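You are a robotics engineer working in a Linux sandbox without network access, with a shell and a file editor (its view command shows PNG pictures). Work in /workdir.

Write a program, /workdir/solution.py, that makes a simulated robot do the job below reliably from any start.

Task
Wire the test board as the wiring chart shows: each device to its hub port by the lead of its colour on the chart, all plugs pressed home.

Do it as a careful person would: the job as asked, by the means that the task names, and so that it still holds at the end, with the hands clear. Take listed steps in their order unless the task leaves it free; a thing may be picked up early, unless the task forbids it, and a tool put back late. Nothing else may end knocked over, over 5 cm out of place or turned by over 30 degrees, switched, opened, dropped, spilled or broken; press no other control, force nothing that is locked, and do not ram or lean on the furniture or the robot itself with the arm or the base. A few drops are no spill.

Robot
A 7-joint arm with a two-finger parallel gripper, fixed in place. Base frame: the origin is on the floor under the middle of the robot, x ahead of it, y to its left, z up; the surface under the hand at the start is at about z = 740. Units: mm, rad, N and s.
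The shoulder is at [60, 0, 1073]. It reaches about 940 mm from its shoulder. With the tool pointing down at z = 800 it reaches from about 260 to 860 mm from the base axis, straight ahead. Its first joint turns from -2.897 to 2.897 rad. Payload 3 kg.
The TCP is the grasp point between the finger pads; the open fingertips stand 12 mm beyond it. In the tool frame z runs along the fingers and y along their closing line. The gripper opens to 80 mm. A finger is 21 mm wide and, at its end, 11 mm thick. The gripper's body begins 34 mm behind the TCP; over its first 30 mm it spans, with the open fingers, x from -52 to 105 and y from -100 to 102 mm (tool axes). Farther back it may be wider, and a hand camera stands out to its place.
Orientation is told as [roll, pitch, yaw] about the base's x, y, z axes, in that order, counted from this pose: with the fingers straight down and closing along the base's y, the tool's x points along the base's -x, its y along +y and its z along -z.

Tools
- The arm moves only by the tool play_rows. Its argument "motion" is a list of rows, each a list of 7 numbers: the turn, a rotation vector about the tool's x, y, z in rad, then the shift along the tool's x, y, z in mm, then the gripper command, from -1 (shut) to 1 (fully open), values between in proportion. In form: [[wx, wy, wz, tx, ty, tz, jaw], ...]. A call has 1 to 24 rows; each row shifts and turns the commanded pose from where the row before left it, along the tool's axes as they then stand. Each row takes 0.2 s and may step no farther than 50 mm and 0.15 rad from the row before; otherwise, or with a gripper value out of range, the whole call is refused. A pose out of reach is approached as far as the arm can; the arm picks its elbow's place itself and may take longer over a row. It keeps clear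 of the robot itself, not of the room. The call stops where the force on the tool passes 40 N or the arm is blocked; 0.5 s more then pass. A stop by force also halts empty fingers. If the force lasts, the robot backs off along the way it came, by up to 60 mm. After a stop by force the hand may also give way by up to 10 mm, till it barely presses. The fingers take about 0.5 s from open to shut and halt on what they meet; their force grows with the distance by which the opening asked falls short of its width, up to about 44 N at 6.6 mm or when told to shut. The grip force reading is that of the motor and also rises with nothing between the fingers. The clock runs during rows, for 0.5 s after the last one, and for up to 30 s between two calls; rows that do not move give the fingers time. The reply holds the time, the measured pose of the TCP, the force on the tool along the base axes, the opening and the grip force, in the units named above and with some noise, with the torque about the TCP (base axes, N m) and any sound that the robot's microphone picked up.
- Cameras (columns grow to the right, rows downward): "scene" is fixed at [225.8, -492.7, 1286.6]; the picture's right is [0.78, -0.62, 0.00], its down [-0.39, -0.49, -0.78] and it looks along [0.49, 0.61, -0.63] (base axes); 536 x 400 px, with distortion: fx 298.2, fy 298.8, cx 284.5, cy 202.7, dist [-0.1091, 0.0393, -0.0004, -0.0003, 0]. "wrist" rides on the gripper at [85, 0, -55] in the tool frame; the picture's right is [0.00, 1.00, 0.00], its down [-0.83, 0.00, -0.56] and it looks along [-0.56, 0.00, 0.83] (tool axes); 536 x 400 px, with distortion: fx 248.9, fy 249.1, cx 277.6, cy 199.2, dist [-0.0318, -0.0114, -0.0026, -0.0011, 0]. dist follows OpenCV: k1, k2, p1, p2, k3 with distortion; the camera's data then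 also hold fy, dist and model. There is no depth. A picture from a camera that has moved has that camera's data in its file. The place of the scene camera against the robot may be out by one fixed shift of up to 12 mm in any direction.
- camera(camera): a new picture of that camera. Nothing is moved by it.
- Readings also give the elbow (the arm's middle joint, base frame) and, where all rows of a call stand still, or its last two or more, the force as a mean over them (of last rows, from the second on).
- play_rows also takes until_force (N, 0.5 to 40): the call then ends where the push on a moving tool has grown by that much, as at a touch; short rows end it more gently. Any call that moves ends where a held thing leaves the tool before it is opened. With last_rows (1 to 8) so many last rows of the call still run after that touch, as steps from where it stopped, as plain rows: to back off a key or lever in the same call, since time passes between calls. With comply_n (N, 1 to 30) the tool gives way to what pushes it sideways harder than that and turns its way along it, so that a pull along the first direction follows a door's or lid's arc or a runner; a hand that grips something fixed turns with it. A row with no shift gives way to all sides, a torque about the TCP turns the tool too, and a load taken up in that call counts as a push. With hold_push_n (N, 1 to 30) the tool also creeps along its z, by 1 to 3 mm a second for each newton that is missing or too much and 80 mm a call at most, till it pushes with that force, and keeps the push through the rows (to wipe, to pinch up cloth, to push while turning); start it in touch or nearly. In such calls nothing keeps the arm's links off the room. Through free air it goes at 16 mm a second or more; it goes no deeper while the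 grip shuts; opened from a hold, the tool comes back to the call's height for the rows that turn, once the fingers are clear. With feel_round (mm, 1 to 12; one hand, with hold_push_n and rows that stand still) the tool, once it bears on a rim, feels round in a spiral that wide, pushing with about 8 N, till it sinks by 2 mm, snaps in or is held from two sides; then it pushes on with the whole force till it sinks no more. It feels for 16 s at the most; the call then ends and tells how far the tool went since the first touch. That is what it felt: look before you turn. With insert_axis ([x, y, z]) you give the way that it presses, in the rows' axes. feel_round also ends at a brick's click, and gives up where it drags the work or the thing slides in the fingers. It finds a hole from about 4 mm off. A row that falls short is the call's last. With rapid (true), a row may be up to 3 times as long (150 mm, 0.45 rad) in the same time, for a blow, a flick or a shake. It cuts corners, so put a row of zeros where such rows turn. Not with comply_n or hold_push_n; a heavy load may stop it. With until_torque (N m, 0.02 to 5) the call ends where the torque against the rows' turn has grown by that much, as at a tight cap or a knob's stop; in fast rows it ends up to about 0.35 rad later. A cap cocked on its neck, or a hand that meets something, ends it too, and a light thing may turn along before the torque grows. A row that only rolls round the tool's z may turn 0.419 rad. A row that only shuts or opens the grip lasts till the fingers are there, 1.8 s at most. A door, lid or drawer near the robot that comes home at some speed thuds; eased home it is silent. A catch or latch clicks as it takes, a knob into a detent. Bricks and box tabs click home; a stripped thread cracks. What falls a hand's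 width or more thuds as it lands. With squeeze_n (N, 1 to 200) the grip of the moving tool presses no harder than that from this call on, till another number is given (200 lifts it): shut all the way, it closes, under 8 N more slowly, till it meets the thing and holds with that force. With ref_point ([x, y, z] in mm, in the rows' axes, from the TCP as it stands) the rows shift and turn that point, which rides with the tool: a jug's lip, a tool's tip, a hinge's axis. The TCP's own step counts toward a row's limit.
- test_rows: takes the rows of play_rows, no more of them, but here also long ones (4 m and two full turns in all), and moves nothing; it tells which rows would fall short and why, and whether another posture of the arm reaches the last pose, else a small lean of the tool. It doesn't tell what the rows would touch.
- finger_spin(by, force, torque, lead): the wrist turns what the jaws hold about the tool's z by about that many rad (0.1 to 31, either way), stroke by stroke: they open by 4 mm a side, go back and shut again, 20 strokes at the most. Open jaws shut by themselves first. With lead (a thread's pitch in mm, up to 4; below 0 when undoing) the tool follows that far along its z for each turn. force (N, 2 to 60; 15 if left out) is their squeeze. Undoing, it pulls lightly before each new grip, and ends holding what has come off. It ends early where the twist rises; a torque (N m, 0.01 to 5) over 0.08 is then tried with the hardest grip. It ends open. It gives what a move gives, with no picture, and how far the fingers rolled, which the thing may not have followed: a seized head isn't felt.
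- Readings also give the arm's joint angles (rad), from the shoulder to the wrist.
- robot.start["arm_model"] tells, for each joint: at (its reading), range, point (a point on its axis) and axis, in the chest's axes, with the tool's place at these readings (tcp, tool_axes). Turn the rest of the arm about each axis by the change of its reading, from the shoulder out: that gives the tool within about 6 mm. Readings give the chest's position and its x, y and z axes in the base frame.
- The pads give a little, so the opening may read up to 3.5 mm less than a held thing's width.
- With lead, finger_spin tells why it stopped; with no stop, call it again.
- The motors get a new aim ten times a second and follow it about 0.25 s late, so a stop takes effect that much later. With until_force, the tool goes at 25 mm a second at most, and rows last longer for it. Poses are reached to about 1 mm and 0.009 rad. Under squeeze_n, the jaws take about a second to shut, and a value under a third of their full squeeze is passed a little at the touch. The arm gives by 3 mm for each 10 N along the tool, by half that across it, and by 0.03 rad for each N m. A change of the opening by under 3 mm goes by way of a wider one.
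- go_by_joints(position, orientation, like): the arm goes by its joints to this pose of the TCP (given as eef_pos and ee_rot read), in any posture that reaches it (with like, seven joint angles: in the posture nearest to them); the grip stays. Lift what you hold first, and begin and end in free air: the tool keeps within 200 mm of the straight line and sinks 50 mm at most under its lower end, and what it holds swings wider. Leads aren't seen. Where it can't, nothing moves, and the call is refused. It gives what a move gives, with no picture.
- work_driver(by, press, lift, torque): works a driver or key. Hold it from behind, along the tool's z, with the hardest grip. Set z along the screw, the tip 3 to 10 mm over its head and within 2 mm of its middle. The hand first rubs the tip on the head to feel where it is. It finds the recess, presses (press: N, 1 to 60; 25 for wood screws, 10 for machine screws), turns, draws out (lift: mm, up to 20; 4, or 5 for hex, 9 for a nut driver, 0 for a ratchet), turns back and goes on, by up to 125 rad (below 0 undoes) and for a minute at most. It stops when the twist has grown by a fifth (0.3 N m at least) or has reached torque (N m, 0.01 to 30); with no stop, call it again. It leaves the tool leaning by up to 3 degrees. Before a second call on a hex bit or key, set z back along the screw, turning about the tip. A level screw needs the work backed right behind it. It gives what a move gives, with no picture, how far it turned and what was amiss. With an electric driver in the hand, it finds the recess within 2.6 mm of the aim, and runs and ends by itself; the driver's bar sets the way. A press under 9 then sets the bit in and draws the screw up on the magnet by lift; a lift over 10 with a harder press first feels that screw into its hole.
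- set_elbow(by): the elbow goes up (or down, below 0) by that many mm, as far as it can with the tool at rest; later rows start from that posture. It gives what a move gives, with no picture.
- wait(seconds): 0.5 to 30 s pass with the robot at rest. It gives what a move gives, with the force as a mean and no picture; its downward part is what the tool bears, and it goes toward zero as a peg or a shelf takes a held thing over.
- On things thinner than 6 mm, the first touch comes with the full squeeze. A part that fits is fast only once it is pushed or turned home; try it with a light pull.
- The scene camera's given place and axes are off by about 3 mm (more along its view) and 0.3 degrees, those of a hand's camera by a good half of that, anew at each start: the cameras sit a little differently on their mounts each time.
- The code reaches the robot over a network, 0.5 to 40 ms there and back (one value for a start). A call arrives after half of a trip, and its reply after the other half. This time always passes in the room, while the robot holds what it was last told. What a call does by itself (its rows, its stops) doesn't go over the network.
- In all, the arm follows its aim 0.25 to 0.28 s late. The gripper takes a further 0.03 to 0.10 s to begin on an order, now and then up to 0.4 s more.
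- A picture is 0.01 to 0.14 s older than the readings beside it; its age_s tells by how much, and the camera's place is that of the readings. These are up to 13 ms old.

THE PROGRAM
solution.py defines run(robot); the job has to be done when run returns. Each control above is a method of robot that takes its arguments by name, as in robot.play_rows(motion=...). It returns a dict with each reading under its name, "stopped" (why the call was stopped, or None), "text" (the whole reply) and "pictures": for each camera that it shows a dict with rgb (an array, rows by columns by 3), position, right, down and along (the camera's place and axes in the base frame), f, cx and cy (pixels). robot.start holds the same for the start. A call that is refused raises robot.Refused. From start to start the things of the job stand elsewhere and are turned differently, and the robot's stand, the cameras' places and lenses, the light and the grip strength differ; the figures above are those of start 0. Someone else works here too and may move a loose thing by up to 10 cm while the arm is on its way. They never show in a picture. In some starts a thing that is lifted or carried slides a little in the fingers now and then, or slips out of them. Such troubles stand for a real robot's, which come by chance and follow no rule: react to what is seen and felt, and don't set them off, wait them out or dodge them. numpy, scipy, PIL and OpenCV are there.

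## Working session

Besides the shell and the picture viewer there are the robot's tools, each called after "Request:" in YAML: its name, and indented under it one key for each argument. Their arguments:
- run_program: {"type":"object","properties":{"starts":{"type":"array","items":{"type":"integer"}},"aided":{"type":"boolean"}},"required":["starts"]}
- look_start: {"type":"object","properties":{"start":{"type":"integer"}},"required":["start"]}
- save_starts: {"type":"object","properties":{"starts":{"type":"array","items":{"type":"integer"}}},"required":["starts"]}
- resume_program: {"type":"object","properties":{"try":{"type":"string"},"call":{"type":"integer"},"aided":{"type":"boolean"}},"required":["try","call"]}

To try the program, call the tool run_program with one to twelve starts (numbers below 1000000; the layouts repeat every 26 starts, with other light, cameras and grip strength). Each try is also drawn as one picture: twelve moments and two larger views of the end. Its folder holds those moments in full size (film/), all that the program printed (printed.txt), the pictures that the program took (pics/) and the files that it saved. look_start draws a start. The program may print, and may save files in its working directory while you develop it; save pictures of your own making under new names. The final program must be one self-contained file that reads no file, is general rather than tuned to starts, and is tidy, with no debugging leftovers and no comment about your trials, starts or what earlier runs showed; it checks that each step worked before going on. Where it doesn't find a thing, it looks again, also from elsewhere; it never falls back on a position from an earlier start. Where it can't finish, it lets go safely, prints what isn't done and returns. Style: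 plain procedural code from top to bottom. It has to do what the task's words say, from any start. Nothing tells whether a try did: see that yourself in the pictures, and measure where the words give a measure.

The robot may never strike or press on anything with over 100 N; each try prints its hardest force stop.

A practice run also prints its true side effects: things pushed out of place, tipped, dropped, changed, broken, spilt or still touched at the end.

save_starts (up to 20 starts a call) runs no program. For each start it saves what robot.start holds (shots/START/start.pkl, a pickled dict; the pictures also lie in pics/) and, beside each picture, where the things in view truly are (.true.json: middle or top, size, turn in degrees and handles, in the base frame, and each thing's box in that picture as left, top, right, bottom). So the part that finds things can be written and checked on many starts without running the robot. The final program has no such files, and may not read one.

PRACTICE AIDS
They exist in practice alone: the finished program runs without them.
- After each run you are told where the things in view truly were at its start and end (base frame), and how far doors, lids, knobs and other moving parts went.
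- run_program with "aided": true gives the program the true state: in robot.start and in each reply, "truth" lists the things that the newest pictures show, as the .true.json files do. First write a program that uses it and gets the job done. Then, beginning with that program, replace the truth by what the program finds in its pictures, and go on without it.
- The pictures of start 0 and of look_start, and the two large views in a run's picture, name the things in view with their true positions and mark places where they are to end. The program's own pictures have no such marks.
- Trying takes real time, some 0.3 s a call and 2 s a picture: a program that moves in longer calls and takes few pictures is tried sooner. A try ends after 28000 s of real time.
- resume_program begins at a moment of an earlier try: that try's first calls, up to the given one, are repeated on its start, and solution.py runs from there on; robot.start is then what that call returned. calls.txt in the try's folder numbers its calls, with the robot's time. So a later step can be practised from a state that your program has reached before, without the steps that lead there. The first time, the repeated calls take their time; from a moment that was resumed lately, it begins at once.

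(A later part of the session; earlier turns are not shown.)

Request:
run_program:
  starts: [0,1,2,4,5,6,7,8,9,10]
  aided: true

```text
start 0: the program ran to its end; ended at 22 s after 25 calls; force stops 0; side effects: none; picture: runs/008_start0/film.png
truly, at the start (base frame, mm): red lead middle [497.0, 428.0, 751.0]; red plug middle [456.0, 622.0, 784.0], turned 17.0 degrees; red plug middle [581.0, 246.0, 747.0], turned 34.0 degrees; yellow lead middle [442.0, 553.0, 743.0]; yellow plug middle [293.0, 692.0, 747.0], turned 48.0 degrees; yellow plug middle [589.0, 411.0, 747.0], turned 46.0 degrees; white lead middle [353.0, 432.0, 743.0]; white plug middle [217.0, 584.0, 747.0], turned 42.0 degrees; white plug middle [488.0, 279.0, 747.0], turned 42.0 degrees; blue lead middle [446.0, 469.0, 745.0]; blue plug middle [299.0, 610.0, 747.0], turned 45.0 degrees; blue plug middle [588.0, 323.0, 747.0], turned 38.0 degrees; wiring chart middle [684.0, 689.0, 873.0], turned -55.0 degrees
truly, at the end (base frame, mm): red lead middle [497.0, 428.0, 751.0]; red plug middle [581.0, 246.0, 747.0], turned 34.0 degrees; yellow lead middle [442.0, 553.0, 743.0]; yellow plug middle [293.0, 692.0, 747.0], turned 48.0 degrees; yellow plug middle [589.0, 411.0, 747.0], turned 46.0 degrees; white lead middle [353.0, 432.0, 743.0]; white plug middle [217.0, 584.0, 747.0], turned 42.0 degrees; white plug middle [488.0, 279.0, 747.0], turned 42.0 degrees; blue lead middle [446.0, 469.0, 745.0]; blue plug middle [299.0, 610.0, 747.0], turned 45.0 degrees; blue plug middle [588.0, 323.0, 747.0], turned 38.0 degrees
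move [ 418.5  372.1 1100. ] -> [418.5, 371.4, 1100.8] rot err [0. 0. 0.] q [0.791, -0.115, 0.014, 2.126, 0.002, 1.131, 0.803] F [0.3, 0.5, 0.1] None [] t 1.2
move [ 367.7  367.7 1100. ] -> [367.6, 368.3, 1099.1] rot err [-0.     0.     0.002] q [0.852, -0.173, 0.021, 2.175, 0.01, 1.227, 0.08] F [0.1, -0.3, -0.3] None [] t 2.9
HUB 1.0 [179.39305912 239.17440797 776.        ] 27.018540546313048
move [  98.7  198.  1010.8] -> [143.3, 227.8, 1025.6] rot err [ 0.009 -0.08   0.053] q [2.342, -1.714, -0.778, 3.032, -1.101, 1.841, 1.663] F [-0.4, 0.1, -0.7] None [] t 8.4
move [ 25.4 351.5 951.4] -> [26.1, 350.3, 951.5] rot err [-0.007  0.007  0.001] q [2.744, -0.887, -1.271, 2.705, -0.648, 1.038, 1.62] F [-0.6, -1.1, -0.5] None [] t 10.0
move [ 18.9 157.4 967.8] -> [19.5, 225.8, 965.7] rot err [ 0.002 -0.086 -0.004] q [2.548, -1.592, -1.124, 3.032, -0.972, 1.569, 1.986] F [0.4, -0.4, 0.2] None [] t 12.0
move [179.9  48.6 951.4] -> [19.6, 225.8, 965.7] rot err [ 0.003  0.141 -0.003] q [2.548, -1.592, -1.124, 3.032, -0.972, 1.569, 1.986] F [-0.3, 0.1, 0.2] None [] t 12.8
move [147.1 222.7 944.2] -> [148.2, 221.9, 942.4] rot err [-0.002  0.001 -0.001] q [2.166, -1.421, -1.312, 2.859, -0.853, 1.571, 1.405] F [0.3, 0.5, 0.3] None [] t 14.7
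move [103.8 123.2 909.2] -> [124.7, 174.0, 926.8] rot err [ 0.3   -0.03  -0.726] q [1.955, -1.016, -0.941, 3.032, -0.658, 1.405, 0.517] F [0.0, -1.0, -0.1] None [] t 17.7
move [121.5 209.6 975. ] -> [121.8, 198.7, 959.5] rot err [-0.042 -0.124  0.26 ] q [2.183, -1.672, -1.112, 3.035, -1.004, 1.77, 1.377] F [-0.3, -0.2, -0.9] None [] t 19.4
move [ 41.2 246.1 909.2] -> [121.8, 198.7, 959.5] rot err [-0.453  0.178  1.781] q [2.183, -1.672, -1.112, 3.035, -1.002, 1.77, 1.375] F [-0.3, 0.8, 1.3] None [] t 20.2
move [133.7 215.9 977.4] -> [121.8, 198.7, 959.5] rot err [ 0.003 -0.472  0.266] q [2.183, -1.672, -1.112, 3.035, -1.002, 1.77, 1.375] F [0.7, 0.1, 0.1] None [] t 21.0
move [121.1 310.5 862.5] -> [121.8, 198.7, 959.5] rot err [ 0.051 -0.819  0.267] q [2.183, -1.672, -1.112, 3.035, -1.002, 1.77, 1.375] F [0.5, -0.9, 0.1] None [] t 21.7
move [202.9 150.1 862.5] -> [121.8, 198.7, 959.5] rot err [ 0.051 -0.819  0.267] q [2.183, -1.672, -1.112, 3.035, -1.002, 1.77, 1.375] F [0.3, 0.5, -0.3] None [] t 22.5

start 1: the program ran to its end; ended at 21 s after 25 calls; force stops 0; side effects: none; picture: runs/008_start1/film.png
truly, at the start (base frame, mm): red lead middle [369.0, 364.0, 743.0]; red plug middle [224.0, 507.0, 747.0], turned 45.0 degrees; red plug middle [514.0, 220.0, 747.0], turned 45.0 degrees; yellow lead middle [409.0, 520.0, 743.0]; yellow plug middle [268.0, 667.0, 747.0], turned 44.0 degrees; yellow plug middle [550.0, 373.0, 747.0], turned 44.0 degrees; white lead middle [296.0, 401.0, 743.0]; white plug middle [144.0, 537.0, 747.0], turned 48.0 degrees; white plug middle [447.0, 265.0, 747.0], turned 48.0 degrees; blue lead middle [421.0, 430.0, 743.0]; blue plug middle [277.0, 573.0, 747.0], turned 45.0 degrees; blue plug middle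 [566.0, 287.0, 747.0], turned 45.0 degrees
truly, at the end (base frame, mm): red lead middle [369.0, 364.0, 743.0]; red plug middle [514.0, 220.0, 747.0], turned 45.0 degrees; white lead middle [296.0, 401.0, 743.0]; white plug middle [447.0, 265.0, 747.0], turned 48.0 degrees; blue lead middle [421.0, 430.0, 743.0]; blue plug middle [566.0, 287.0, 747.0], turned 45.0 degrees
move [ 481.8   52.9 1100. ] -> [482.7, 52.7, 1099.0] rot err [0. 0. 0.] q [0.108, -0.391, 0.014, 2.407, 0.005, 1.126, 0.119] F [0.1, 0.5, -0.5] None [] t 0.7
move [ 367.7  367.7 1100. ] -> [366.6, 366.0, 1100.2] rot err [ 0.004  0.    -0.   ] q [0.473, -0.195, 0.374, 2.18, 0.084, 1.232, 0.019] F [0.2, 1.0, -0.6] None [] t 3.7
HUB 1.0 [137.94719506 240.99142942 776.        ] 6.063474627302557
move [  47.9  231.4 1010.8] -> [48.3, 232.7, 1011.9] rot err [-0.     0.009 -0.001] q [2.035, -1.026, -0.133, 3.032, -0.508, 1.295, 2.051] F [-0.7, 0.9, 0.3] None [] t 9.3
move [ 34.3 400.9 951.4] -> [33.6, 399.5, 950.7] rot err [-0.006 -0.005  0.004] q [2.361, -0.319, -0.848, 2.665, 0.113, 0.745, 1.349] F [-0.3, 0.4, 0.4] None [] t 11.0
move [-41.2 222.  967.8] -> [-25.1, 262.7, 963.1] rot err [-0.002 -0.054 -0.001] q [2.342, -0.899, -0.682, 3.035, -0.485, 0.911, 2.068] F [0.1, 0.7, 0.3] None [] t 12.8
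move [ 70.2  62.8 951.4] -> [-25.1, 263.1, 963.0] rot err [-0.002  0.18  -0.002] q [2.34, -0.894, -0.677, 3.033, -0.485, 0.911, 2.07] F [-0.4, -0.5, -0.5] None [] t 14.3
move [101.9 237.2 944.2] -> [-3.8, 261.3, 961.4] rot err [-0.004  0.246 -0.002] q [2.36, -1.016, -0.855, 3.037, -0.618, 0.991, 2.068] F [-0.1, 0.5, 0.3] None [] t 15.0
move [ 25.9 159.8 909.2] -> [13.9, 197.9, 928.4] rot err [ 0.156  0.043 -0.563] q [2.58, -1.398, -1.211, 3.035, -0.913, 1.525, 1.365] F [0.3, 0.4, -0.2] None [] t 17.1
move [ 73.3 234.1 975. ] -> [15.0, 197.9, 928.4] rot err [-0.173 -0.256  0.965] q [2.571, -1.398, -1.211, 3.037, -0.911, 1.524, 1.367] F [-0.2, 0.2, -0.4] None [] t 17.9
move [ 11.3 296.9 909.2] -> [15.0, 197.9, 928.4] rot err [-0.818  0.061  2.413] q [2.573, -1.398, -1.211, 3.035, -0.911, 1.524, 1.367] F [0.4, 0.1, 0.1] None [] t 18.6
move [ 86.9 235.6 977.4] -> [15.0, 197.9, 928.4] rot err [-0.003 -0.576  0.992] q [2.571, -1.398, -1.211, 3.035, -0.911, 1.524, 1.367] F [0.5, -0.2, 0.1] None [] t 19.4
move [109.  328.4 862.5] -> [15.0, 197.9, 928.4] rot err [ 0.173 -0.895  0.999] q [2.571, -1.398, -1.211, 3.035, -0.911, 1.524, 1.367] F [0.1, 0.8, 0.3] None [] t 20.1
move [128.  149.4 862.5] -> [15.0, 197.9, 928.4] rot err [ 0.173 -0.895  0.999] q [2.571, -1.398, -1.211, 3.035, -0.911, 1.524, 1.368] F [0.4, -0.2, -0.2] None [] t 20.8

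start 2: the program ran to its end; ended at 26 s after 25 calls; force stops 0; side effects: none; picture: runs/008_start2/film.png
truly, at the start (base frame, mm): red lead middle [462.0, 357.0, 743.0]; red plug middle [308.0, 486.0, 747.0], turned 45.0 degrees; red plug middle [613.0, 223.0, 747.0], turned 42.0 degrees; yellow lead middle [368.0, 493.0, 743.0]; yellow plug middle [199.0, 608.0, 747.0], turned 56.0 degrees; yellow plug middle [536.0, 378.0, 747.0], turned 56.0 degrees; white lead middle [243.0, 441.0, 743.0]; white plug middle [101.0, 587.0, 747.0], turned 44.0 degrees; white plug middle [385.0, 294.0, 747.0], turned 44.0 degrees; blue lead middle [419.0, 414.0, 745.0]; blue plug middle [287.0, 570.0, 748.0], turned 37.0 degrees; blue plug middle [551.0, 260.0, 747.0], turned 43.0 degrees
truly, at the end (base frame, mm): red lead middle [462.0, 357.0, 743.0]; red plug middle [308.0, 486.0, 747.0], turned 45.0 degrees; red plug middle [613.0, 223.0, 747.0], turned 42.0 degrees; yellow lead middle [368.0, 493.0, 743.0]; yellow plug middle [199.0, 608.0, 747.0], turned 56.0 degrees; yellow plug middle [536.0, 378.0, 747.0], turned 56.0 degrees; white lead middle [243.0, 441.0, 743.0]; white plug middle [101.0, 587.0, 747.0], turned 44.0 degrees; white plug middle [385.0, 294.0, 747.0], turned 44.0 degrees; blue lead middle [419.0, 414.0, 745.0]; blue plug middle [287.0, 570.0, 748.0], turned 37.0 degrees; blue plug middle [551.0, 260.0, 747.0], turned 43.0 degrees; buffer sleeve middle [106.0, 636.0, 752.0], turned 45.0 degrees; buffer sleeve middle [64.0, 679.0, 752.0], turned 45.0 degrees
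move [ 541.4   65.2 1100. ] -> [541.4, 64.3, 1101.7] rot err [0. 0. 0.] q [0.129, -0.209, 0.003, 2.224, 0.0, 1.126, 0.133] F [0.4, 0.6, -1.3] None [] t 0.9
move [ 367.7  367.7 1100. ] -> [368.8, 369.7, 1096.2] rot err [ 0.     0.    -0.001] q [0.487, -0.178, 0.365, 2.173, 0.072, 1.222, 0.033] F [0.1, -0.3, -0.4] None [] t 3.2
HUB 1.0 [112.00962334 293.38938882 776.        ] 21.046231200623534
move [  27.5  260.9 1010.8] -> [25.7, 257.2, 1012.7] rot err [0.002 0.003 0.001] q [1.813, -0.969, 0.148, 3.037, -0.304, 1.07, 1.677] F [1.2, 0.2, 0.5] None [] t 8.5
move [-29.4 421.1 951.4] -> [-27.6, 422.0, 952.8] rot err [-0.006 -0.004 -0.004] q [2.084, -0.124, -0.4, 2.532, 0.349, 0.84, 1.075] F [-0.1, -0.3, 0.7] None [] t 10.6
move [-56.1 228.7 967.8] -> [-55.1, 241.9, 963.7] rot err [ 0.004 -0.02  -0.002] q [2.552, -0.981, -0.761, 3.033, -0.611, 1.007, 2.047] F [0.5, -0.2, -0.7] None [] t 13.1
move [ 92.7 103.8 951.4] -> [-52.9, 240.5, 963.8] rot err [ 0.004  0.207 -0.002] q [2.574, -1.018, -0.799, 3.035, -0.653, 1.038, 2.072] F [0.2, 0.0, -0.6] None [] t 13.8
move [ 78.2 280.4 944.2] -> [78.5, 282.4, 943.1] rot err [-0.003  0.     0.001] q [2.356, -1.012, -1.222, 2.864, -0.597, 1.121, 1.485] F [0.4, 0.3, -0.4] None [] t 15.3
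move [ 24.8 186.  909.2] -> [31.0, 194.7, 914.2] rot err [ 0.049 -0.005 -0.116] q [2.623, -1.14, -1.136, 3.009, -0.86, 1.477, 0.628] F [0.2, 0.4, 0.5] None [] t 18.2
move [ 51.3 270.  975. ] -> [52.4, 271.3, 975.9] rot err [-0.007 -0.    -0.004] q [2.313, -1.051, -0.82, 2.974, -0.759, 1.176, 1.815] F [-0.3, -0.1, 1.2] None [] t 21.0
move [-24.7 314.6 909.2] -> [20.8, 289.3, 947.0] rot err [-0.165  0.162  0.917] q [1.068, -0.859, 0.768, 3.03, 0.897, 0.901, 1.321] F [-0.1, 0.1, -0.2] None [] t 24.0
move [ 64.1 275.  977.4] -> [20.6, 289.1, 947.0] rot err [-0.002 -0.45  -0.653] q [1.072, -0.859, 0.768, 3.032, 0.899, 0.901, 1.323] F [0.2, -0.4, 0.6] None [] t 24.8
move [ 61.5 370.4 862.5] -> [20.5, 289.1, 947.0] rot err [-0.118 -0.787 -0.654] q [1.072, -0.859, 0.768, 3.032, 0.899, 0.901, 1.323] F [-0.2, 0.7, 0.6] None [] t 25.5
move [126.1 202.4 862.5] -> [20.6, 289.1, 947.0] rot err [-0.118 -0.787 -0.654] q [1.072, -0.859, 0.768, 3.032, 0.899, 0.901, 1.323] F [-0.3, 0.3, -0.4] None [] t 26.2

start 4: the program ran to its end; ended at 22 s after 25 calls; force stops 0; side effects: none; picture: runs/008_start4/film.png
truly, at the start (base frame, mm): red lead middle [283.0, 490.0, 743.0]; red plug middle [142.0, 637.0, 747.0], turned 44.0 degrees; red plug middle [424.0, 343.0, 747.0], turned 44.0 degrees; yellow lead middle [443.0, 422.0, 743.0]; yellow plug middle [296.0, 563.0, 747.0], turned 46.0 degrees; yellow plug middle [590.0, 280.0, 747.0], turned 46.0 degrees; white lead middle [335.0, 386.0, 743.0]; white plug middle [179.0, 518.0, 747.0], turned 50.0 degrees; white plug middle [490.0, 254.0, 747.0], turned 50.0 degrees; blue lead middle [309.0, 501.0, 744.0]; blue plug middle [183.0, 654.0, 747.0], turned 47.0 degrees; blue plug middle [356.0, 313.0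, 747.0], turned -10.0 degrees; wiring chart middle [589.0, 669.0, 873.0], turned -45.0 degrees
truly, at the end (base frame, mm): red lead middle [283.0, 490.0, 743.0]; red plug middle [142.0, 637.0, 747.0], turned 44.0 degrees; red plug middle [424.0, 343.0, 747.0], turned 44.0 degrees; yellow lead middle [443.0, 422.0, 743.0]; yellow plug middle [296.0, 563.0, 747.0], turned 46.0 degrees; yellow plug middle [590.0, 280.0, 747.0], turned 46.0 degrees; white lead middle [335.0, 386.0, 743.0]; white plug middle [179.0, 518.0, 747.0], turned 50.0 degrees; white plug middle [490.0, 254.0, 747.0], turned 50.0 degrees; blue lead middle [309.0, 501.0, 744.0]; blue plug middle [183.0, 654.0, 747.0], turned 47.0 degrees; blue plug middle [356.0, 313.0, 747.0], turned -10.0 degrees; buffer sleeve middle [71.0, 672.0, 752.0], turned 45.0 degrees; buffer sleeve middle [28.0, 714.0, 752.0], turned 45.0 degrees
move [ 414.4  372.7 1100. ] -> [414.7, 372.7, 1100.3] rot err [0. 0. 0.] q [0.799, -0.12, 0.01, 2.133, 0.002, 1.129, 0.81] F [0.6, 0.0, 0.1] None [] t 0.8
move [ 367.7  367.7 1100. ] -> [367.4, 369.0, 1100.1] rot err [-0.002  0.003  0.004] q [0.86, -0.175, 0.014, 2.175, 0.009, 1.225, 0.08] F [0.4, 0.3, -0.7] None [] t 2.5
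HUB 1.0 [ 39.01817176 318.23337146 776.        ] -29.831415430546617
move [ -39.6  363.3 1010.8] -> [17.9, 362.6, 1023.9] rot err [ 0.025 -0.052  0.175] q [1.194, -0.457, 0.586, 2.578, -0.028, 1.141, 2.065] F [0.6, 0.4, -0.5] None [] t 7.6
move [ 48.8 508.6 951.4] -> [46.3, 506.7, 954.2] rot err [-0.004 -0.002 -0.001] q [1.138, 0.007, 0.415, 2.433, 0.496, 0.607, 1.677] F [0.0, 0.6, 0.7] None [] t 9.2
move [-117.2  407.8  967.8] -> [-85.3, 431.2, 964.2] rot err [ 0.003 -0.047 -0.001] q [1.028, -0.229, 0.867, 2.567, 0.429, 0.665, 2.08] F [1.2, -0.4, -0.1] None [] t 10.9
move [-120.3  213.6  951.4] -> [-85.5, 430.0, 964.4] rot err [0.003 0.18  0.001] q [1.033, -0.232, 0.866, 2.569, 0.435, 0.665, 2.077] F [1.1, 0.2, 0.2] None [] t 11.8
move [  7.6 336.2 944.2] -> [5.0, 336.5, 943.6] rot err [-0.004 -0.004  0.004] q [1.271, -0.524, 0.445, 2.957, 1.049, 0.668, 1.353] F [-0.2, -0.1, -0.1] None [] t 13.1
move [-99.4 318.1 909.2] -> [-95.2, 319.6, 907.6] rot err [-0.005  0.    -0.006] q [1.377, -0.178, 0.562, 2.69, 0.463, 0.897, 0.531] F [-1.2, 0.0, 0.4] None [] t 16.1
move [-17.4 350.6 975. ] -> [-22.7, 350.8, 971.5] rot err [-0.007 -0.014  0.049] q [1.3, -0.485, 0.534, 2.782, 0.354, 0.815, 2.004] F [0.4, 0.3, 0.7] None [] t 19.1
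move [-30.8 437.7 909.2] -> [-23.0, 354.0, 968.8] rot err [-0.292  0.251  1.538] q [1.318, -0.471, 0.517, 2.789, 0.353, 0.78, 2.065] F [-0.9, -0.5, -0.2] None [] t 19.9
move [ -5.5 343.8 977.4] -> [-23.0, 354.0, 969.0] rot err [ 0.001 -0.377 -0.009] q [1.318, -0.471, 0.517, 2.789, 0.353, 0.78, 2.065] F [0.0, 0.2, 0.2] None [] t 20.7
move [ 66.8 406.  862.5] -> [-21.6, 354.9, 966.3] rot err [-0.003 -0.707 -0.008] q [1.304, -0.457, 0.529, 2.78, 0.33, 0.785, 2.079] F [0.0, 0.3, -0.7] None [] t 21.6
move [-22.7 249.9 862.5] -> [-21.6, 354.8, 966.2] rot err [-0.003 -0.707 -0.008] q [1.304, -0.457, 0.529, 2.78, 0.33, 0.785, 2.079] F [-1.0, 0.1, -0.7] None [] t 22.4

start 5: the program ran to its end; ended at 23 s after 25 calls; force stops 0; side effects: none; picture: runs/008_start5/film.png
truly, at the start (base frame, mm): red lead middle [498.0, 392.0, 743.0]; red plug middle [342.0, 522.0, 747.0], turned 50.0 degrees; red plug middle [655.0, 262.0, 747.0], turned 50.0 degrees; yellow lead middle [557.0, 434.0, 743.0]; yellow plug middle [406.0, 571.0, 747.0], turned 48.0 degrees; yellow plug middle [708.0, 297.0, 747.0], turned 48.0 degrees; white lead middle [474.0, 335.0, 743.0]; white plug middle [309.0, 454.0, 747.0], turned 54.0 degrees; white plug middle [640.0, 216.0, 747.0], turned 54.0 degrees; blue lead middle [428.0, 481.0, 743.0]; blue plug middle [273.0, 613.0, 747.0], turned 49.0 degrees; blue plug middle [582.0, 348.0, 747.0], turned 49.0 degrees
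truly, at the end (base frame, mm): red lead middle [498.0, 392.0, 743.0]; red plug middle [342.0, 522.0, 747.0], turned 50.0 degrees; red plug middle [655.0, 262.0, 747.0], turned 50.0 degrees; yellow lead middle [557.0, 434.0, 743.0]; yellow plug middle [406.0, 571.0, 747.0], turned 48.0 degrees; yellow plug middle [708.0, 297.0, 747.0], turned 48.0 degrees; white lead middle [474.0, 335.0, 743.0]; white plug middle [309.0, 454.0, 747.0], turned 54.0 degrees; white plug middle [640.0, 216.0, 747.0], turned 54.0 degrees; blue lead middle [428.0, 481.0, 743.0]; blue plug middle [273.0, 613.0, 747.0], turned 49.0 degrees; blue plug middle [582.0, 348.0, 747.0], turned 49.0 degrees; buffer sleeve middle [141.0, 672.0, 752.0], turned 45.0 degrees; buffer sleeve middle [99.0, 714.0, 752.0], turned 45.0 degrees
move [ 489.    80.5 1100. ] -> [488.5, 81.1, 1101.0] rot err [0.    0.002 0.   ] q [0.176, -0.361, 0.01, 2.374, 0.003, 1.127, 0.185] F [-0.3, -0.3, 0.3] None [] t 0.9
move [ 367.7  367.7 1100. ] -> [366.5, 366.0, 1098.7] rot err [ 0.    -0.002 -0.   ] q [0.517, -0.19, 0.333, 2.182, 0.072, 1.229, 0.03] F [-0.1, 0.1, -0.5] None [] t 3.0
HUB 1.0 [-10.38090588 338.1816691  776.        ] -30.070227992815024
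move [ -88.8  383.6 1010.8] -> [2.3, 381.1, 1028.8] rot err [ 0.04  -0.08   0.258] q [1.192, -0.408, 0.606, 2.524, -0.024, 1.131, 2.011] F [1.1, 0.3, 0.2] None [] t 8.3
move [2.000e-01 5.285e+02 9.514e+02] -> [-1.0, 527.9, 952.0] rot err [ 0.    -0.002 -0.   ] q [1.124, 0.075, 0.527, 2.379, 0.429, 0.559, 1.822] F [0.1, 0.4, 0.8] None [] t 9.8
move [-166.3  428.4  967.8] -> [-109.2, 461.6, 962.7] rot err [ 0.    -0.075 -0.002] q [0.609, -0.187, 1.304, 2.461, 0.475, 0.658, 2.079] F [-0.5, -0.3, 0.5] None [] t 11.9
move [-170.1  234.2  951.4] -> [-109.0, 461.8, 962.7] rot err [-0.001  0.152 -0.002] q [0.609, -0.185, 1.304, 2.461, 0.475, 0.658, 2.079] F [0.2, -0.8, 0.3] None [] t 12.7
move [-41.7 356.3 944.2] -> [-109.0, 461.8, 962.7] rot err [-0.001  0.274 -0.002] q [0.609, -0.185, 1.304, 2.461, 0.475, 0.658, 2.079] F [-0.5, 0.7, 0.0] None [] t 13.4
move [-148.8  338.6  909.2] -> [-140.8, 364.2, 919.0] rot err [ 0.08   0.032 -0.294] q [0.977, -0.12, 1.019, 2.562, 0.539, 0.843, 0.846] F [0.2, 0.1, 0.8] None [] t 16.1
move [-66.6 370.8 975. ] -> [-81.2, 369.1, 964.1] rot err [-0.046 -0.049  0.249] q [1.723, -0.298, 0.202, 2.693, 0.187, 0.75, 2.056] F [0.0, 0.2, 0.6] None [] t 19.5
move [-79.7 458.  909.2] -> [-81.3, 369.1, 964.0] rot err [-0.392  0.245  1.776] q [1.721, -0.298, 0.204, 2.693, 0.188, 0.75, 2.063] F [0.4, -0.1, -1.3] None [] t 20.3
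move [-54.8 363.9 977.4] -> [-81.3, 369.1, 964.1] rot err [-0.004 -0.396  0.246] q [1.721, -0.298, 0.204, 2.693, 0.187, 0.75, 2.063] F [0.0, 0.8, -0.6] None [] t 21.1
move [ 17.8 425.9 862.5] -> [-79.5, 370.2, 962.5] rot err [ 0.043 -0.737  0.245] q [1.714, -0.291, 0.209, 2.691, 0.176, 0.745, 2.07] F [1.5, 0.6, -0.2] None [] t 21.8
move [-72.4 270.1 862.5] -> [-79.5, 370.2, 962.5] rot err [ 0.043 -0.737  0.245] q [1.714, -0.293, 0.209, 2.691, 0.176, 0.745, 2.07] F [0.0, 0.1, -1.4] None [] t 22.6

start 6: the program ran to its end; ended at 18 s after 25 calls; force stops 0; side effects: none; picture: runs/008_start6/film.png
truly, at the start (base frame, mm): red lead middle [534.0, 505.0, 743.0]; red plug middle [363.0, 612.0, 747.0], turned 70.0 degrees; red plug middle [679.0, 364.0, 747.0], turned 43.0 degrees; yellow lead middle [460.0, 613.0, 743.0]; yellow plug middle [311.0, 752.0, 747.0], turned 45.0 degrees; yellow plug middle [599.0, 466.0, 747.0], turned 34.0 degrees; white lead middle [455.0, 408.0, 743.0]; white plug middle [311.0, 552.0, 747.0], turned 45.0 degrees; white plug middle [599.0, 264.0, 747.0], turned 45.0 degrees; blue lead middle [436.0, 511.0, 743.0]; blue plug middle [292.0, 655.0, 747.0], turned 45.0 degrees; blue plug middle [580.0, 367.0, 747.0], turned 45.0 degrees
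truly, at the end (base frame, mm): red lead middle [534.0, 505.0, 743.0]; red plug middle [363.0, 612.0, 747.0], turned 70.0 degrees; red plug middle [679.0, 364.0, 747.0], turned 43.0 degrees; yellow lead middle [460.0, 613.0, 743.0]; yellow plug middle [311.0, 752.0, 747.0], turned 45.0 degrees; yellow plug middle [599.0, 466.0, 747.0], turned 34.0 degrees; white lead middle [455.0, 408.0, 743.0]; white plug middle [311.0, 552.0, 747.0], turned 45.0 degrees; white plug middle [599.0, 264.0, 747.0], turned 45.0 degrees; blue lead middle [436.0, 511.0, 743.0]; blue plug middle [292.0, 655.0, 747.0], turned 45.0 degrees; blue plug middle [580.0, 367.0, 747.0], turned 45.0 degrees
move [ 359.8  428.7 1100. ] -> [360.4, 428.5, 1098.9] rot err [0. 0. 0.] q [0.944, -0.093, 0.016, 2.105, 0.002, 1.129, 0.958] F [0.5, -0.3, -0.4] None [] t 1.0
move [ 367.7  367.7 1100. ] -> [367.3, 368.1, 1101.1] rot err [ 0.003 -0.002  0.007] q [0.93, -0.175, -0.056, 2.171, 0.002, 1.234, 0.084] F [-0.7, -0.8, 0.3] None [] t 2.7
HUB 1.0 [238.44417698 135.00664547 776.        ] -2.8199199370325534
move [ 148.   139.5 1010.8] -> [196.3, 192.3, 1028.9] rot err [ 0.027 -0.092  0.182] q [1.859, -1.464, -0.632, 3.033, -0.911, 1.614, 1.656] F [-0.5, -0.4, 0.2] None [] t 8.6
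move [160.8 309.  951.4] -> [161.2, 309.1, 951.9] rot err [-0.008  0.    -0.007] q [2.269, -1.093, -1.274, 2.782, -0.801, 1.133, 1.834] F [-0.6, -0.3, 1.0] None [] t 10.2
move [ 58.5 143.9 967.8] -> [114.0, 232.3, 958.1] rot err [-0.002 -0.126 -0.001] q [2.1, -1.494, -1.154, 3.03, -0.958, 1.445, 2.033] F [-0.2, -0.3, 0.7] None [] t 11.6
move [144.  -30.5 951.4] -> [114.5, 232.0, 958.2] rot err [-0.002  0.101 -0.001] q [2.1, -1.494, -1.154, 3.03, -0.956, 1.445, 2.032] F [0.8, -0.4, 0.7] None [] t 12.4
move [202.3 136.8 944.2] -> [114.5, 232.0, 958.2] rot err [-0.002  0.223 -0.001] q [2.1, -1.494, -1.154, 3.03, -0.956, 1.445, 2.032] F [-0.7, -0.5, 0.0] None [] t 13.2
move [115.2  72.1 909.2] -> [114.5, 232.0, 958.2] rot err [ 0.435  0.105 -1.511] q [2.1, -1.494, -1.154, 3.03, -0.956, 1.445, 2.032] F [-0.3, -0.2, -0.3] None [] t 13.9
move [173.5 138.2 975. ] -> [114.5, 232.0, 958.2] rot err [-0.002 -0.213 -0.001] q [2.1, -1.494, -1.154, 3.03, -0.956, 1.445, 2.032] F [-0.5, 0.1, -0.5] None [] t 14.7
move [122.  209.8 909.2] -> [114.4, 232.0, 958.2] rot err [-0.437  0.108  1.509] q [2.1, -1.494, -1.154, 3.03, -0.956, 1.445, 2.032] F [0.7, -0.2, -0.6] None [] t 15.5
move [187.2 137.5 977.4] -> [114.5, 232.0, 958.2] rot err [-0.002 -0.562 -0.   ] q [2.1, -1.494, -1.154, 3.03, -0.956, 1.445, 2.032] F [0.6, 0.3, 0.1] None [] t 16.3
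move [223.4 225.9 862.5] -> [114.4, 232.0, 958.2] rot err [-0.002 -0.911  0.   ] q [2.1, -1.494, -1.154, 3.03, -0.956, 1.445, 2.032] F [-0.3, -0.3, 0.4] None [] t 17.1
move [214.5  46.1 862.5] -> [114.4, 232.0, 958.2] rot err [-0.002 -0.911  0.   ] q [2.1, -1.494, -1.154, 3.03, -0.956, 1.445, 2.032] F [-0.2, -0.2, -0.3] None [] t 17.9

start 7: the program ran to its end; ended at 22 s after 25 calls; force stops 0; side effects: none; picture: runs/008_start7/film.png
truly, at the start (base frame, mm): red lead middle [399.0, 438.0, 747.0]; red plug middle [218.0, 453.0, 747.0], turned 112.0 degrees; red plug middle [537.0, 305.0, 747.0], turned -144.0 degrees; yellow lead middle [320.0, 614.0, 743.0]; yellow plug middle [178.0, 760.0, 747.0], turned 44.0 degrees; yellow plug middle [461.0, 467.0, 747.0], turned 44.0 degrees; white lead middle [310.0, 434.0, 743.0]; white plug middle [145.0, 554.0, 747.0], turned 54.0 degrees; white plug middle [475.0, 314.0, 747.0], turned 54.0 degrees; blue lead middle [261.0, 543.0, 743.0]; blue plug middle [110.0, 680.0, 747.0], turned 48.0 degrees; blue plug middle [411.0, 406.0, 747.0], turned 48.0 degrees
truly, at the end (base frame, mm): red lead middle [399.0, 438.0, 747.0]; red plug middle [218.0, 453.0, 747.0], turned 112.0 degrees; red plug middle [537.0, 305.0, 747.0], turned -144.0 degrees; yellow lead middle [320.0, 614.0, 743.0]; yellow plug middle [178.0, 760.0, 747.0], turned 44.0 degrees; yellow plug middle [461.0, 467.0, 747.0], turned 44.0 degrees; white lead middle [310.0, 434.0, 743.0]; white plug middle [145.0, 554.0, 747.0], turned 54.0 degrees; white plug middle [475.0, 314.0, 747.0], turned 54.0 degrees; blue lead middle [261.0, 543.0, 743.0]; blue plug middle [110.0, 680.0, 747.0], turned 48.0 degrees; blue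 plug middle [411.0, 406.0, 747.0], turned 48.0 degrees
move [ 451.5  310.  1100. ] -> [451.1, 308.7, 1102.7] rot err [0.    0.002 0.   ] q [0.667, -0.171, 0.002, 2.182, 0.0, 1.129, 0.668] F [-0.2, 0.4, -1.0] None [] t 0.7
move [ 367.7  367.7 1100. ] -> [368.1, 368.2, 1097.7] rot err [0.002 0.    0.001] q [0.794, -0.171, 0.073, 2.176, 0.023, 1.223, 0.07] F [1.2, -0.4, 0.7] None [] t 2.5
HUB 1.0 [ 25.70410135 330.90702624 776.        ] -29.93745594281444
move [ -52.8  376.1 1010.8] -> [9.7, 375.9, 1023.5] rot err [ 0.029 -0.057  0.193] q [1.175, -0.412, 0.616, 2.538, -0.035, 1.134, 2.07] F [-0.1, 0.2, -0.6] None [] t 8.3
move [ 35.9 521.2 951.4] -> [35.1, 520.2, 951.3] rot err [-0.003  0.003 -0.001] q [1.103, 0.051, 0.475, 2.396, 0.452, 0.59, 1.735] F [0.3, 1.1, -0.2] None [] t 9.9
move [-130.4  420.8  967.8] -> [-95.2, 442.8, 965.2] rot err [ 0.003 -0.051 -0.005] q [0.874, -0.216, 1.03, 2.522, 0.447, 0.674, 2.087] F [-0.1, -0.4, 0.5] None [] t 11.4
move [-133.8  226.6  951.4] -> [-94.8, 443.1, 965.2] rot err [ 0.003  0.174 -0.004] q [0.876, -0.215, 1.028, 2.522, 0.447, 0.674, 2.086] F [-0.1, 0.2, 0.8] None [] t 12.2
move [ -5.7 349.  944.2] -> [-6.5, 349.5, 946.7] rot err [-0.002 -0.006  0.004] q [1.173, -0.51, 0.574, 2.909, 1.107, 0.693, 1.349] F [0.7, 0.1, -0.5] None [] t 13.4
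move [-112.7  331.1  909.2] -> [-112.6, 330.8, 907.6] rot err [-0.006 -0.004  0.003] q [1.258, -0.136, 0.709, 2.635, 0.466, 0.897, 0.555] F [0.1, 0.2, 0.2] None [] t 16.4
move [-30.6 363.3 975. ] -> [-31.7, 362.3, 971.4] rot err [-0.003 -0.012  0.041] q [1.344, -0.429, 0.499, 2.749, 0.3, 0.792, 2.075] F [-0.3, 0.4, -0.4] None [] t 19.3
move [-43.9 450.5 909.2] -> [-32.5, 362.7, 971.6] rot err [-0.293  0.266  1.595] q [1.344, -0.426, 0.501, 2.745, 0.298, 0.794, 2.073] F [-1.2, 0.2, 0.2] None [] t 20.1
move [-18.8 356.5 977.4] -> [-32.5, 362.7, 971.6] rot err [ 0.003 -0.359  0.045] q [1.344, -0.426, 0.501, 2.745, 0.298, 0.794, 2.073] F [-0.8, -0.5, 0.0] None [] t 20.8
move [ 53.7 418.6 862.5] -> [-31.3, 363.2, 970.3] rot err [ 0.007 -0.698  0.046] q [1.337, -0.417, 0.506, 2.738, 0.286, 0.801, 2.08] F [-0.5, -0.1, -0.2] None [] t 21.6
move [-36.1 262.7 862.5] -> [-31.4, 363.2, 970.3] rot err [ 0.007 -0.698  0.046] q [1.337, -0.417, 0.506, 2.738, 0.286, 0.801, 2.08] F [-0.2, 0.3, -0.4] None [] t 22.3

start 8: the program ran to its end; ended at 22 s after 25 calls; force stops 0; side effects: none; picture: runs/008_start8/film.png
truly, at the start (base frame, mm): red lead middle [390.0, 377.0, 743.0]; red plug middle [233.0, 507.0, 747.0], turned 51.0 degrees; red plug middle [548.0, 248.0, 747.0], turned 50.0 degrees; yellow lead middle [421.0, 488.0, 743.0]; yellow plug middle [290.0, 644.0, 747.0], turned 40.0 degrees; yellow plug middle [552.0, 331.0, 747.0], turned 40.0 degrees; white lead middle [278.0, 405.0, 743.0]; white plug middle [122.0, 537.0, 747.0], turned 50.0 degrees; white plug middle [433.0, 273.0, 747.0], turned 50.0 degrees; blue lead middle [304.0, 552.0, 743.0]; blue plug middle [171.0, 706.0, 747.0], turned 41.0 degrees; blue plug middle [438.0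, 398.0, 747.0], turned 41.0 degrees; buffer sleeve middle [35.0, 707.0, 752.0], turned 45.0 degrees; buffer sleeve middle [-7.0, 750.0, 752.0], turned 45.0 degrees; suction cup middle [116.0, 768.0, 753.0], turned 45.0 degrees; buffer sleeve middle [-49.0, 792.0, 752.0], turned 45.0 degrees
truly, at the end (base frame, mm): red lead middle [390.0, 377.0, 743.0]; red plug middle [233.0, 507.0, 747.0], turned 51.0 degrees; red plug middle [548.0, 248.0, 747.0], turned 50.0 degrees; yellow lead middle [421.0, 488.0, 743.0]; yellow plug middle [290.0, 644.0, 747.0], turned 40.0 degrees; yellow plug middle [552.0, 331.0, 747.0], turned 40.0 degrees; white lead middle [278.0, 405.0, 743.0]; white plug middle [122.0, 537.0, 747.0], turned 50.0 degrees; white plug middle [433.0, 273.0, 747.0], turned 50.0 degrees; blue lead middle [304.0, 552.0, 743.0]; blue plug middle [171.0, 706.0, 747.0], turned 41.0 degrees; blue plug middle [438.0, 398.0, 747.0], turned 41.0 degrees; buffer sleeve middle [35.0, 707.0, 752.0], turned 45.0 degrees
move [   2.8  501.5 1100. ] -> [2.3, 501.0, 1100.5] rot err [ 0.     0.    -0.002] q [0.96, -0.199, 0.686, 2.164, 0.14, 1.133, 1.576] F [1.1, -0.3, -0.7] None [] t 0.8
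move [ 367.7  367.7 1100. ] -> [368.6, 369.0, 1100.5] rot err [-0.004  0.001  0.004] q [0.731, -0.173, 0.134, 2.169, 0.028, 1.229, 0.063] F [-0.2, -0.8, 0.4] None [] t 3.3
HUB 1.0 [ 46.76097262 314.49376487 776.        ] -30.0293229551946
move [ -31.7  359.8 1010.8] -> [27.6, 362.3, 1024.2] rot err [ 0.028 -0.064  0.194] q [1.121, -0.49, 0.632, 2.592, 0.012, 1.127, 1.99] F [0.5, 0.7, -0.4] None [] t 8.3
move [ 57.2 504.8 951.4] -> [57.2, 504.4, 951.7] rot err [-0.007  0.001  0.004] q [1.056, 0.007, 0.476, 2.438, 0.492, 0.611, 1.658] F [0.5, -0.2, 0.4] None [] t 9.9
move [-109.2  404.6  967.8] -> [-77.5, 424.9, 962.7] rot err [ 0.005 -0.042 -0.002] q [1.089, -0.241, 0.798, 2.594, 0.421, 0.66, 2.08] F [0.4, -0.5, -0.4] None [] t 11.5
move [-112.9  210.4  951.4] -> [-78.3, 424.1, 962.8] rot err [ 0.005  0.183 -0.001] q [1.093, -0.243, 0.798, 2.595, 0.424, 0.66, 2.079] F [-0.6, -0.8, -0.4] None [] t 12.2
move [ 15.4 332.6 944.2] -> [16.4, 331.1, 946.0] rot err [ 0.001 -0.004  0.002] q [1.302, -0.548, 0.37, 2.978, 0.998, 0.67, 1.363] F [0.3, -0.4, 0.1] None [] t 13.3
move [-91.6 314.9 909.2] -> [-92.0, 314.6, 908.4] rot err [-0.    -0.005  0.   ] q [1.44, -0.19, 0.492, 2.705, 0.464, 0.899, 0.522] F [-0.4, -0.3, -0.6] None [] t 16.3
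move [ -9.5 347.  975. ] -> [-9.3, 346.7, 976.0] rot err [ 0.005  0.002 -0.006] q [1.267, -0.525, 0.541, 2.798, 0.349, 0.834, 2.039] F [-0.3, -0.3, 0.1] None [] t 19.2
move [-22.6 434.2 909.2] -> [-10.2, 348.7, 974.1] rot err [-0.264  0.272  1.507] q [1.258, -0.517, 0.553, 2.794, 0.36, 0.824, 2.073] F [-0.1, 0.7, 0.1] None [] t 20.0
move [  2.3 340.2 977.4] -> [-10.1, 348.8, 974.2] rot err [-0.001 -0.353 -0.046] q [1.258, -0.518, 0.552, 2.794, 0.358, 0.824, 2.072] F [-0.1, -0.2, -0.7] None [] t 20.7
move [ 74.9 402.2 862.5] -> [-7.8, 349.7, 971.4] rot err [-0.011 -0.686 -0.045] q [1.244, -0.503, 0.562, 2.789, 0.34, 0.824, 2.08] F [0.3, -0.1, 0.2] None [] t 21.5
move [-15.2 246.3 862.5] -> [-8.0, 349.8, 971.6] rot err [-0.011 -0.686 -0.045] q [1.246, -0.504, 0.562, 2.789, 0.342, 0.824, 2.08] F [-0.5, -0.2, -0.2] None [] t 22.2

start 9: the program ran to its end; ended at 25 s after 25 calls; force stops 0; side effects: none; picture: runs/008_start9/film.png
truly, at the start (base frame, mm): red lead middle [510.0, 384.0, 743.0]; red plug middle [349.0, 509.0, 747.0], turned 53.0 degrees; red plug middle [672.0, 260.0, 747.0], turned 53.0 degrees; yellow lead middle [495.0, 506.0, 743.0]; yellow plug middle [349.0, 649.0, 747.0], turned 45.0 degrees; yellow plug middle [640.0, 363.0, 747.0], turned 45.0 degrees; white lead middle [377.0, 421.0, 743.0]; white plug middle [231.0, 564.0, 747.0], turned 46.0 degrees; white plug middle [522.0, 279.0, 747.0], turned 46.0 degrees; blue lead middle [461.0, 440.0, 743.0]; blue plug middle [302.0, 568.0, 747.0], turned 51.0 degrees; blue plug middle [622.0, 316.0, 747.0], turned 55.0 degrees; buffer sleeve middle [142.0, 672.0, 752.0], turned 45.0 degrees; buffer sleeve middle [99.0, 714.0, 752.0], turned 45.0 degrees; suction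 cup middle [222.0, 733.0, 753.0], turned 45.0 degrees
truly, at the end (base frame, mm): red lead middle [510.0, 384.0, 743.0]; red plug middle [349.0, 509.0, 747.0], turned 53.0 degrees; red plug middle [672.0, 260.0, 747.0], turned 53.0 degrees; yellow lead middle [495.0, 506.0, 743.0]; yellow plug middle [349.0, 649.0, 747.0], turned 45.0 degrees; yellow plug middle [640.0, 363.0, 747.0], turned 45.0 degrees; white lead middle [377.0, 421.0, 743.0]; white plug middle [231.0, 564.0, 747.0], turned 46.0 degrees; white plug middle [522.0, 279.0, 747.0], turned 46.0 degrees; blue lead middle [461.0, 440.0, 743.0]; blue plug middle [302.0, 568.0, 747.0], turned 51.0 degrees; blue plug middle [622.0, 316.0, 747.0], turned 55.0 degrees; buffer sleeve middle [142.0, 672.0, 752.0], turned 45.0 degrees; buffer sleeve middle [99.0, 714.0, 752.0], turned 45.0 degrees
move [ 191.8  427.4 1100. ] -> [192.1, 427.2, 1098.4] rot err [0. 0. 0.] q [1.264, -0.325, 0.007, 2.347, 0.002, 1.119, 1.271] F [0.5, -0.2, 0.3] None [] t 0.8
move [ 367.7  367.7 1100. ] -> [366.8, 366.0, 1100.2] rot err [-0.    -0.004  0.004] q [1.169, -0.185, -0.281, 2.176, -0.045, 1.234, 0.122] F [0.3, 0.5, -0.3] None [] t 2.5
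HUB 1.0 [115.37045083 274.20391986 776.        ] 17.927676508310505
move [  29.2  246.3 1010.8] -> [29.6, 249.8, 1011.5] rot err [-0.     0.009 -0.005] q [1.993, -0.976, -0.047, 3.032, -0.471, 1.164, 1.866] F [0.1, -0.4, 1.0] None [] t 8.2
move [-18.9 409.4 951.4] -> [-19.5, 410.8, 950.8] rot err [-0.004  0.     0.001] q [2.354, -0.199, -0.691, 2.59, 0.257, 0.792, 1.175] F [-0.4, 0.1, 0.4] None [] t 9.9
move [-56.  218.8 967.8] -> [-49.1, 244.4, 965.6] rot err [-0.    -0.039  0.003] q [2.532, -1.0, -0.782, 3.032, -0.611, 1.016, 2.066] F [-0.7, -1.1, 0.0] None [] t 12.2
move [ 85.7  85.9 951.4] -> [-48.3, 243.6, 965.4] rot err [-0.001  0.188  0.003] q [2.525, -1.005, -0.778, 3.035, -0.611, 1.019, 2.063] F [-0.2, 0.7, -0.5] None [] t 13.0
move [ 80.9 263.1 944.2] -> [79.6, 263.3, 944.7] rot err [-0.001 -0.008 -0.002] q [2.281, -1.127, -1.225, 2.916, -0.661, 1.178, 1.566] F [0.0, 0.2, 0.1] None [] t 14.3
move [ 22.4 171.7 909.2] -> [29.5, 184.6, 914.1] rot err [ 0.075 -0.013 -0.183] q [2.594, -1.206, -1.159, 3.03, -0.86, 1.51, 0.747] F [0.7, 0.3, 0.5] None [] t 17.1
move [ 53.5 254.2 975. ] -> [54.1, 254.7, 976.1] rot err [-0.     0.002 -0.002] q [2.292, -1.162, -0.822, 3.019, -0.791, 1.248, 1.885] F [0.0, -0.3, -0.4] None [] t 19.9
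move [-20.  302.9 909.2] -> [44.7, 262.3, 968.9] rot err [-0.234  0.242  1.356] q [2.278, -1.114, -0.836, 3.033, -0.785, 1.141, 2.072] F [-0.1, 0.2, 0.0] None [] t 20.9
move [ 66.5 258.4 977.4] -> [62.2, 260.0, 975.3] rot err [-0.004 -0.096 -0.042] q [2.328, -1.091, -0.705, 3.035, -0.918, 1.278, 2.066] F [-0.1, 0.8, 0.4] None [] t 22.3
move [ 69.1 353.8 862.5] -> [66.8, 322.4, 899.1] rot err [-0.006 -0.155 -0.015] q [1.176, -0.38, 0.572, 2.979, -0.724, 0.517, 2.07] F [0.0, 0.4, 0.5] None [] t 24.1
move [124.5 182.6 862.5] -> [66.9, 322.4, 899.2] rot err [-0.005 -0.154 -0.015] q [1.176, -0.382, 0.572, 2.979, -0.726, 0.515, 2.07] F [0.2, -0.8, 0.3] None [] t 24.9

start 10: the program ran to its end; ended at 22 s after 25 calls; force stops 0; side effects: none; picture: runs/008_start10/film.png
truly, at the start (base frame, mm): red lead middle [609.0, 408.0, 743.0]; red plug middle [424.0, 492.0, 747.0], turned 71.0 degrees; red plug middle [787.0, 308.0, 747.0], turned 59.0 degrees; yellow lead middle [577.0, 428.0, 744.0]; yellow plug middle [458.0, 590.0, 747.0], turned 45.0 degrees; yellow plug middle [711.0, 280.0, 747.0], turned 55.0 degrees; white lead middle [393.0, 463.0, 743.0]; white plug middle [274.0, 627.0, 747.0], turned 36.0 degrees; white plug middle [513.0, 298.0, 747.0], turned 36.0 degrees; blue lead middle [521.0, 421.0, 743.0]; blue plug middle [380.0, 568.0, 747.0], turned 45.0 degrees; blue plug middle [662.0, 274.0, 747.0], turned 44.0 degrees
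truly, at the end (base frame, mm): red lead middle [609.0, 408.0, 743.0]; red plug middle [424.0, 492.0, 747.0], turned 71.0 degrees; red plug middle [787.0, 308.0, 747.0], turned 59.0 degrees; yellow lead middle [577.0, 428.0, 744.0]; yellow plug middle [458.0, 590.0, 747.0], turned 45.0 degrees; yellow plug middle [711.0, 280.0, 747.0], turned 55.0 degrees; white lead middle [393.0, 463.0, 743.0]; white plug middle [274.0, 627.0, 747.0], turned 36.0 degrees; white plug middle [513.0, 298.0, 747.0], turned 36.0 degrees; blue lead middle [521.0, 421.0, 743.0]; blue plug middle [380.0, 568.0, 747.0], turned 45.0 degrees; blue plug middle [662.0, 274.0, 747.0], turned 44.0 degrees
move [ 396.6  116.6 1100. ] -> [396.8, 117.3, 1099.8] rot err [0.    0.002 0.   ] q [0.318, -0.627, 0.014, 2.588, 0.009, 1.176, 0.326] F [0.8, 0.5, -0.2] None [] t 1.0
move [ 367.7  367.7 1100. ] -> [366.6, 368.9, 1100.2] rot err [-0.002 -0.002 -0.001] q [0.609, -0.18, 0.251, 2.173, 0.052, 1.232, 0.052] F [-0.3, -0.4, 0.0] None [] t 2.9
HUB 1.0 [143.39431049 250.76739821 776.        ] 15.077768982532456
move [  55.9  227.2 1010.8] -> [72.0, 231.6, 1017.5] rot err [ 0.006 -0.024  0.021] q [2.379, -1.302, -0.553, 3.035, -0.86, 1.562, 2.066] F [1.1, -0.5, 0.4] None [] t 9.5
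move [ 16.  392.5 951.4] -> [14.5, 392.9, 947.5] rot err [-0.004  0.003  0.004] q [2.649, -0.443, -1.107, 2.663, -0.134, 0.771, 1.433] F [-1.0, 1.6, 0.4] None [] t 11.1
move [-30.5 203.9 967.8] -> [-20.5, 248.2, 967.0] rot err [-0.003 -0.051 -0.005] q [2.473, -1.086, -0.852, 3.033, -0.677, 1.091, 2.068] F [0.4, -0.1, -0.4] None [] t 12.9
move [104.4  64.2 951.4] -> [-19.3, 247.1, 966.5] rot err [-0.004  0.176 -0.005] q [2.477, -1.098, -0.862, 3.035, -0.689, 1.103, 2.072] F [0.7, 0.1, -0.1] None [] t 13.7
move [108.4 241.3 944.2] -> [108.6, 240.6, 943.9] rot err [ 0.002 -0.009  0.006] q [2.182, -1.36, -1.3, 2.927, -0.812, 1.374, 1.623] F [-0.1, -1.0, 0.4] None [] t 14.9
move [ 45.5 153.  909.2] -> [66.1, 180.1, 920.0] rot err [ 0.188 -0.026 -0.452] q [2.402, -1.401, -1.241, 3.025, -0.911, 1.653, 0.935] F [-0.4, 0.0, 0.0] None [] t 17.3
move [ 80.6 233.9 975. ] -> [72.0, 209.7, 950.0] rot err [-0.09  -0.161  0.485] q [2.367, -1.546, -1.136, 3.032, -0.963, 1.649, 1.527] F [-0.5, -0.2, -0.1] None [] t 19.1
move [  9.6 286.1 909.2] -> [71.9, 209.6, 949.9] rot err [-0.565  0.156  1.987] q [2.367, -1.546, -1.136, 3.032, -0.963, 1.649, 1.525] F [0.4, 0.1, -0.6] None [] t 20.0
move [ 93.8 237.4 977.4] -> [71.9, 209.6, 949.9] rot err [-0.005 -0.503  0.5  ] q [2.367, -1.546, -1.136, 3.032, -0.963, 1.649, 1.525] F [0.4, 0.4, 0.4] None [] t 20.8
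move [101.1 332.6 862.5] -> [72.6, 210.3, 950.2] rot err [ 0.088 -0.837  0.501] q [2.368, -1.55, -1.136, 3.033, -0.97, 1.651, 1.529] F [-0.5, 0.0, 0.6] None [] t 21.6
move [147.9 158.8 862.5] -> [72.6, 210.2, 950.2] rot err [ 0.086 -0.836  0.502] q [2.368, -1.55, -1.136, 3.033, -0.97, 1.651, 1.529] F [-0.3, 0.3, 0.2] None [] t 22.4
```

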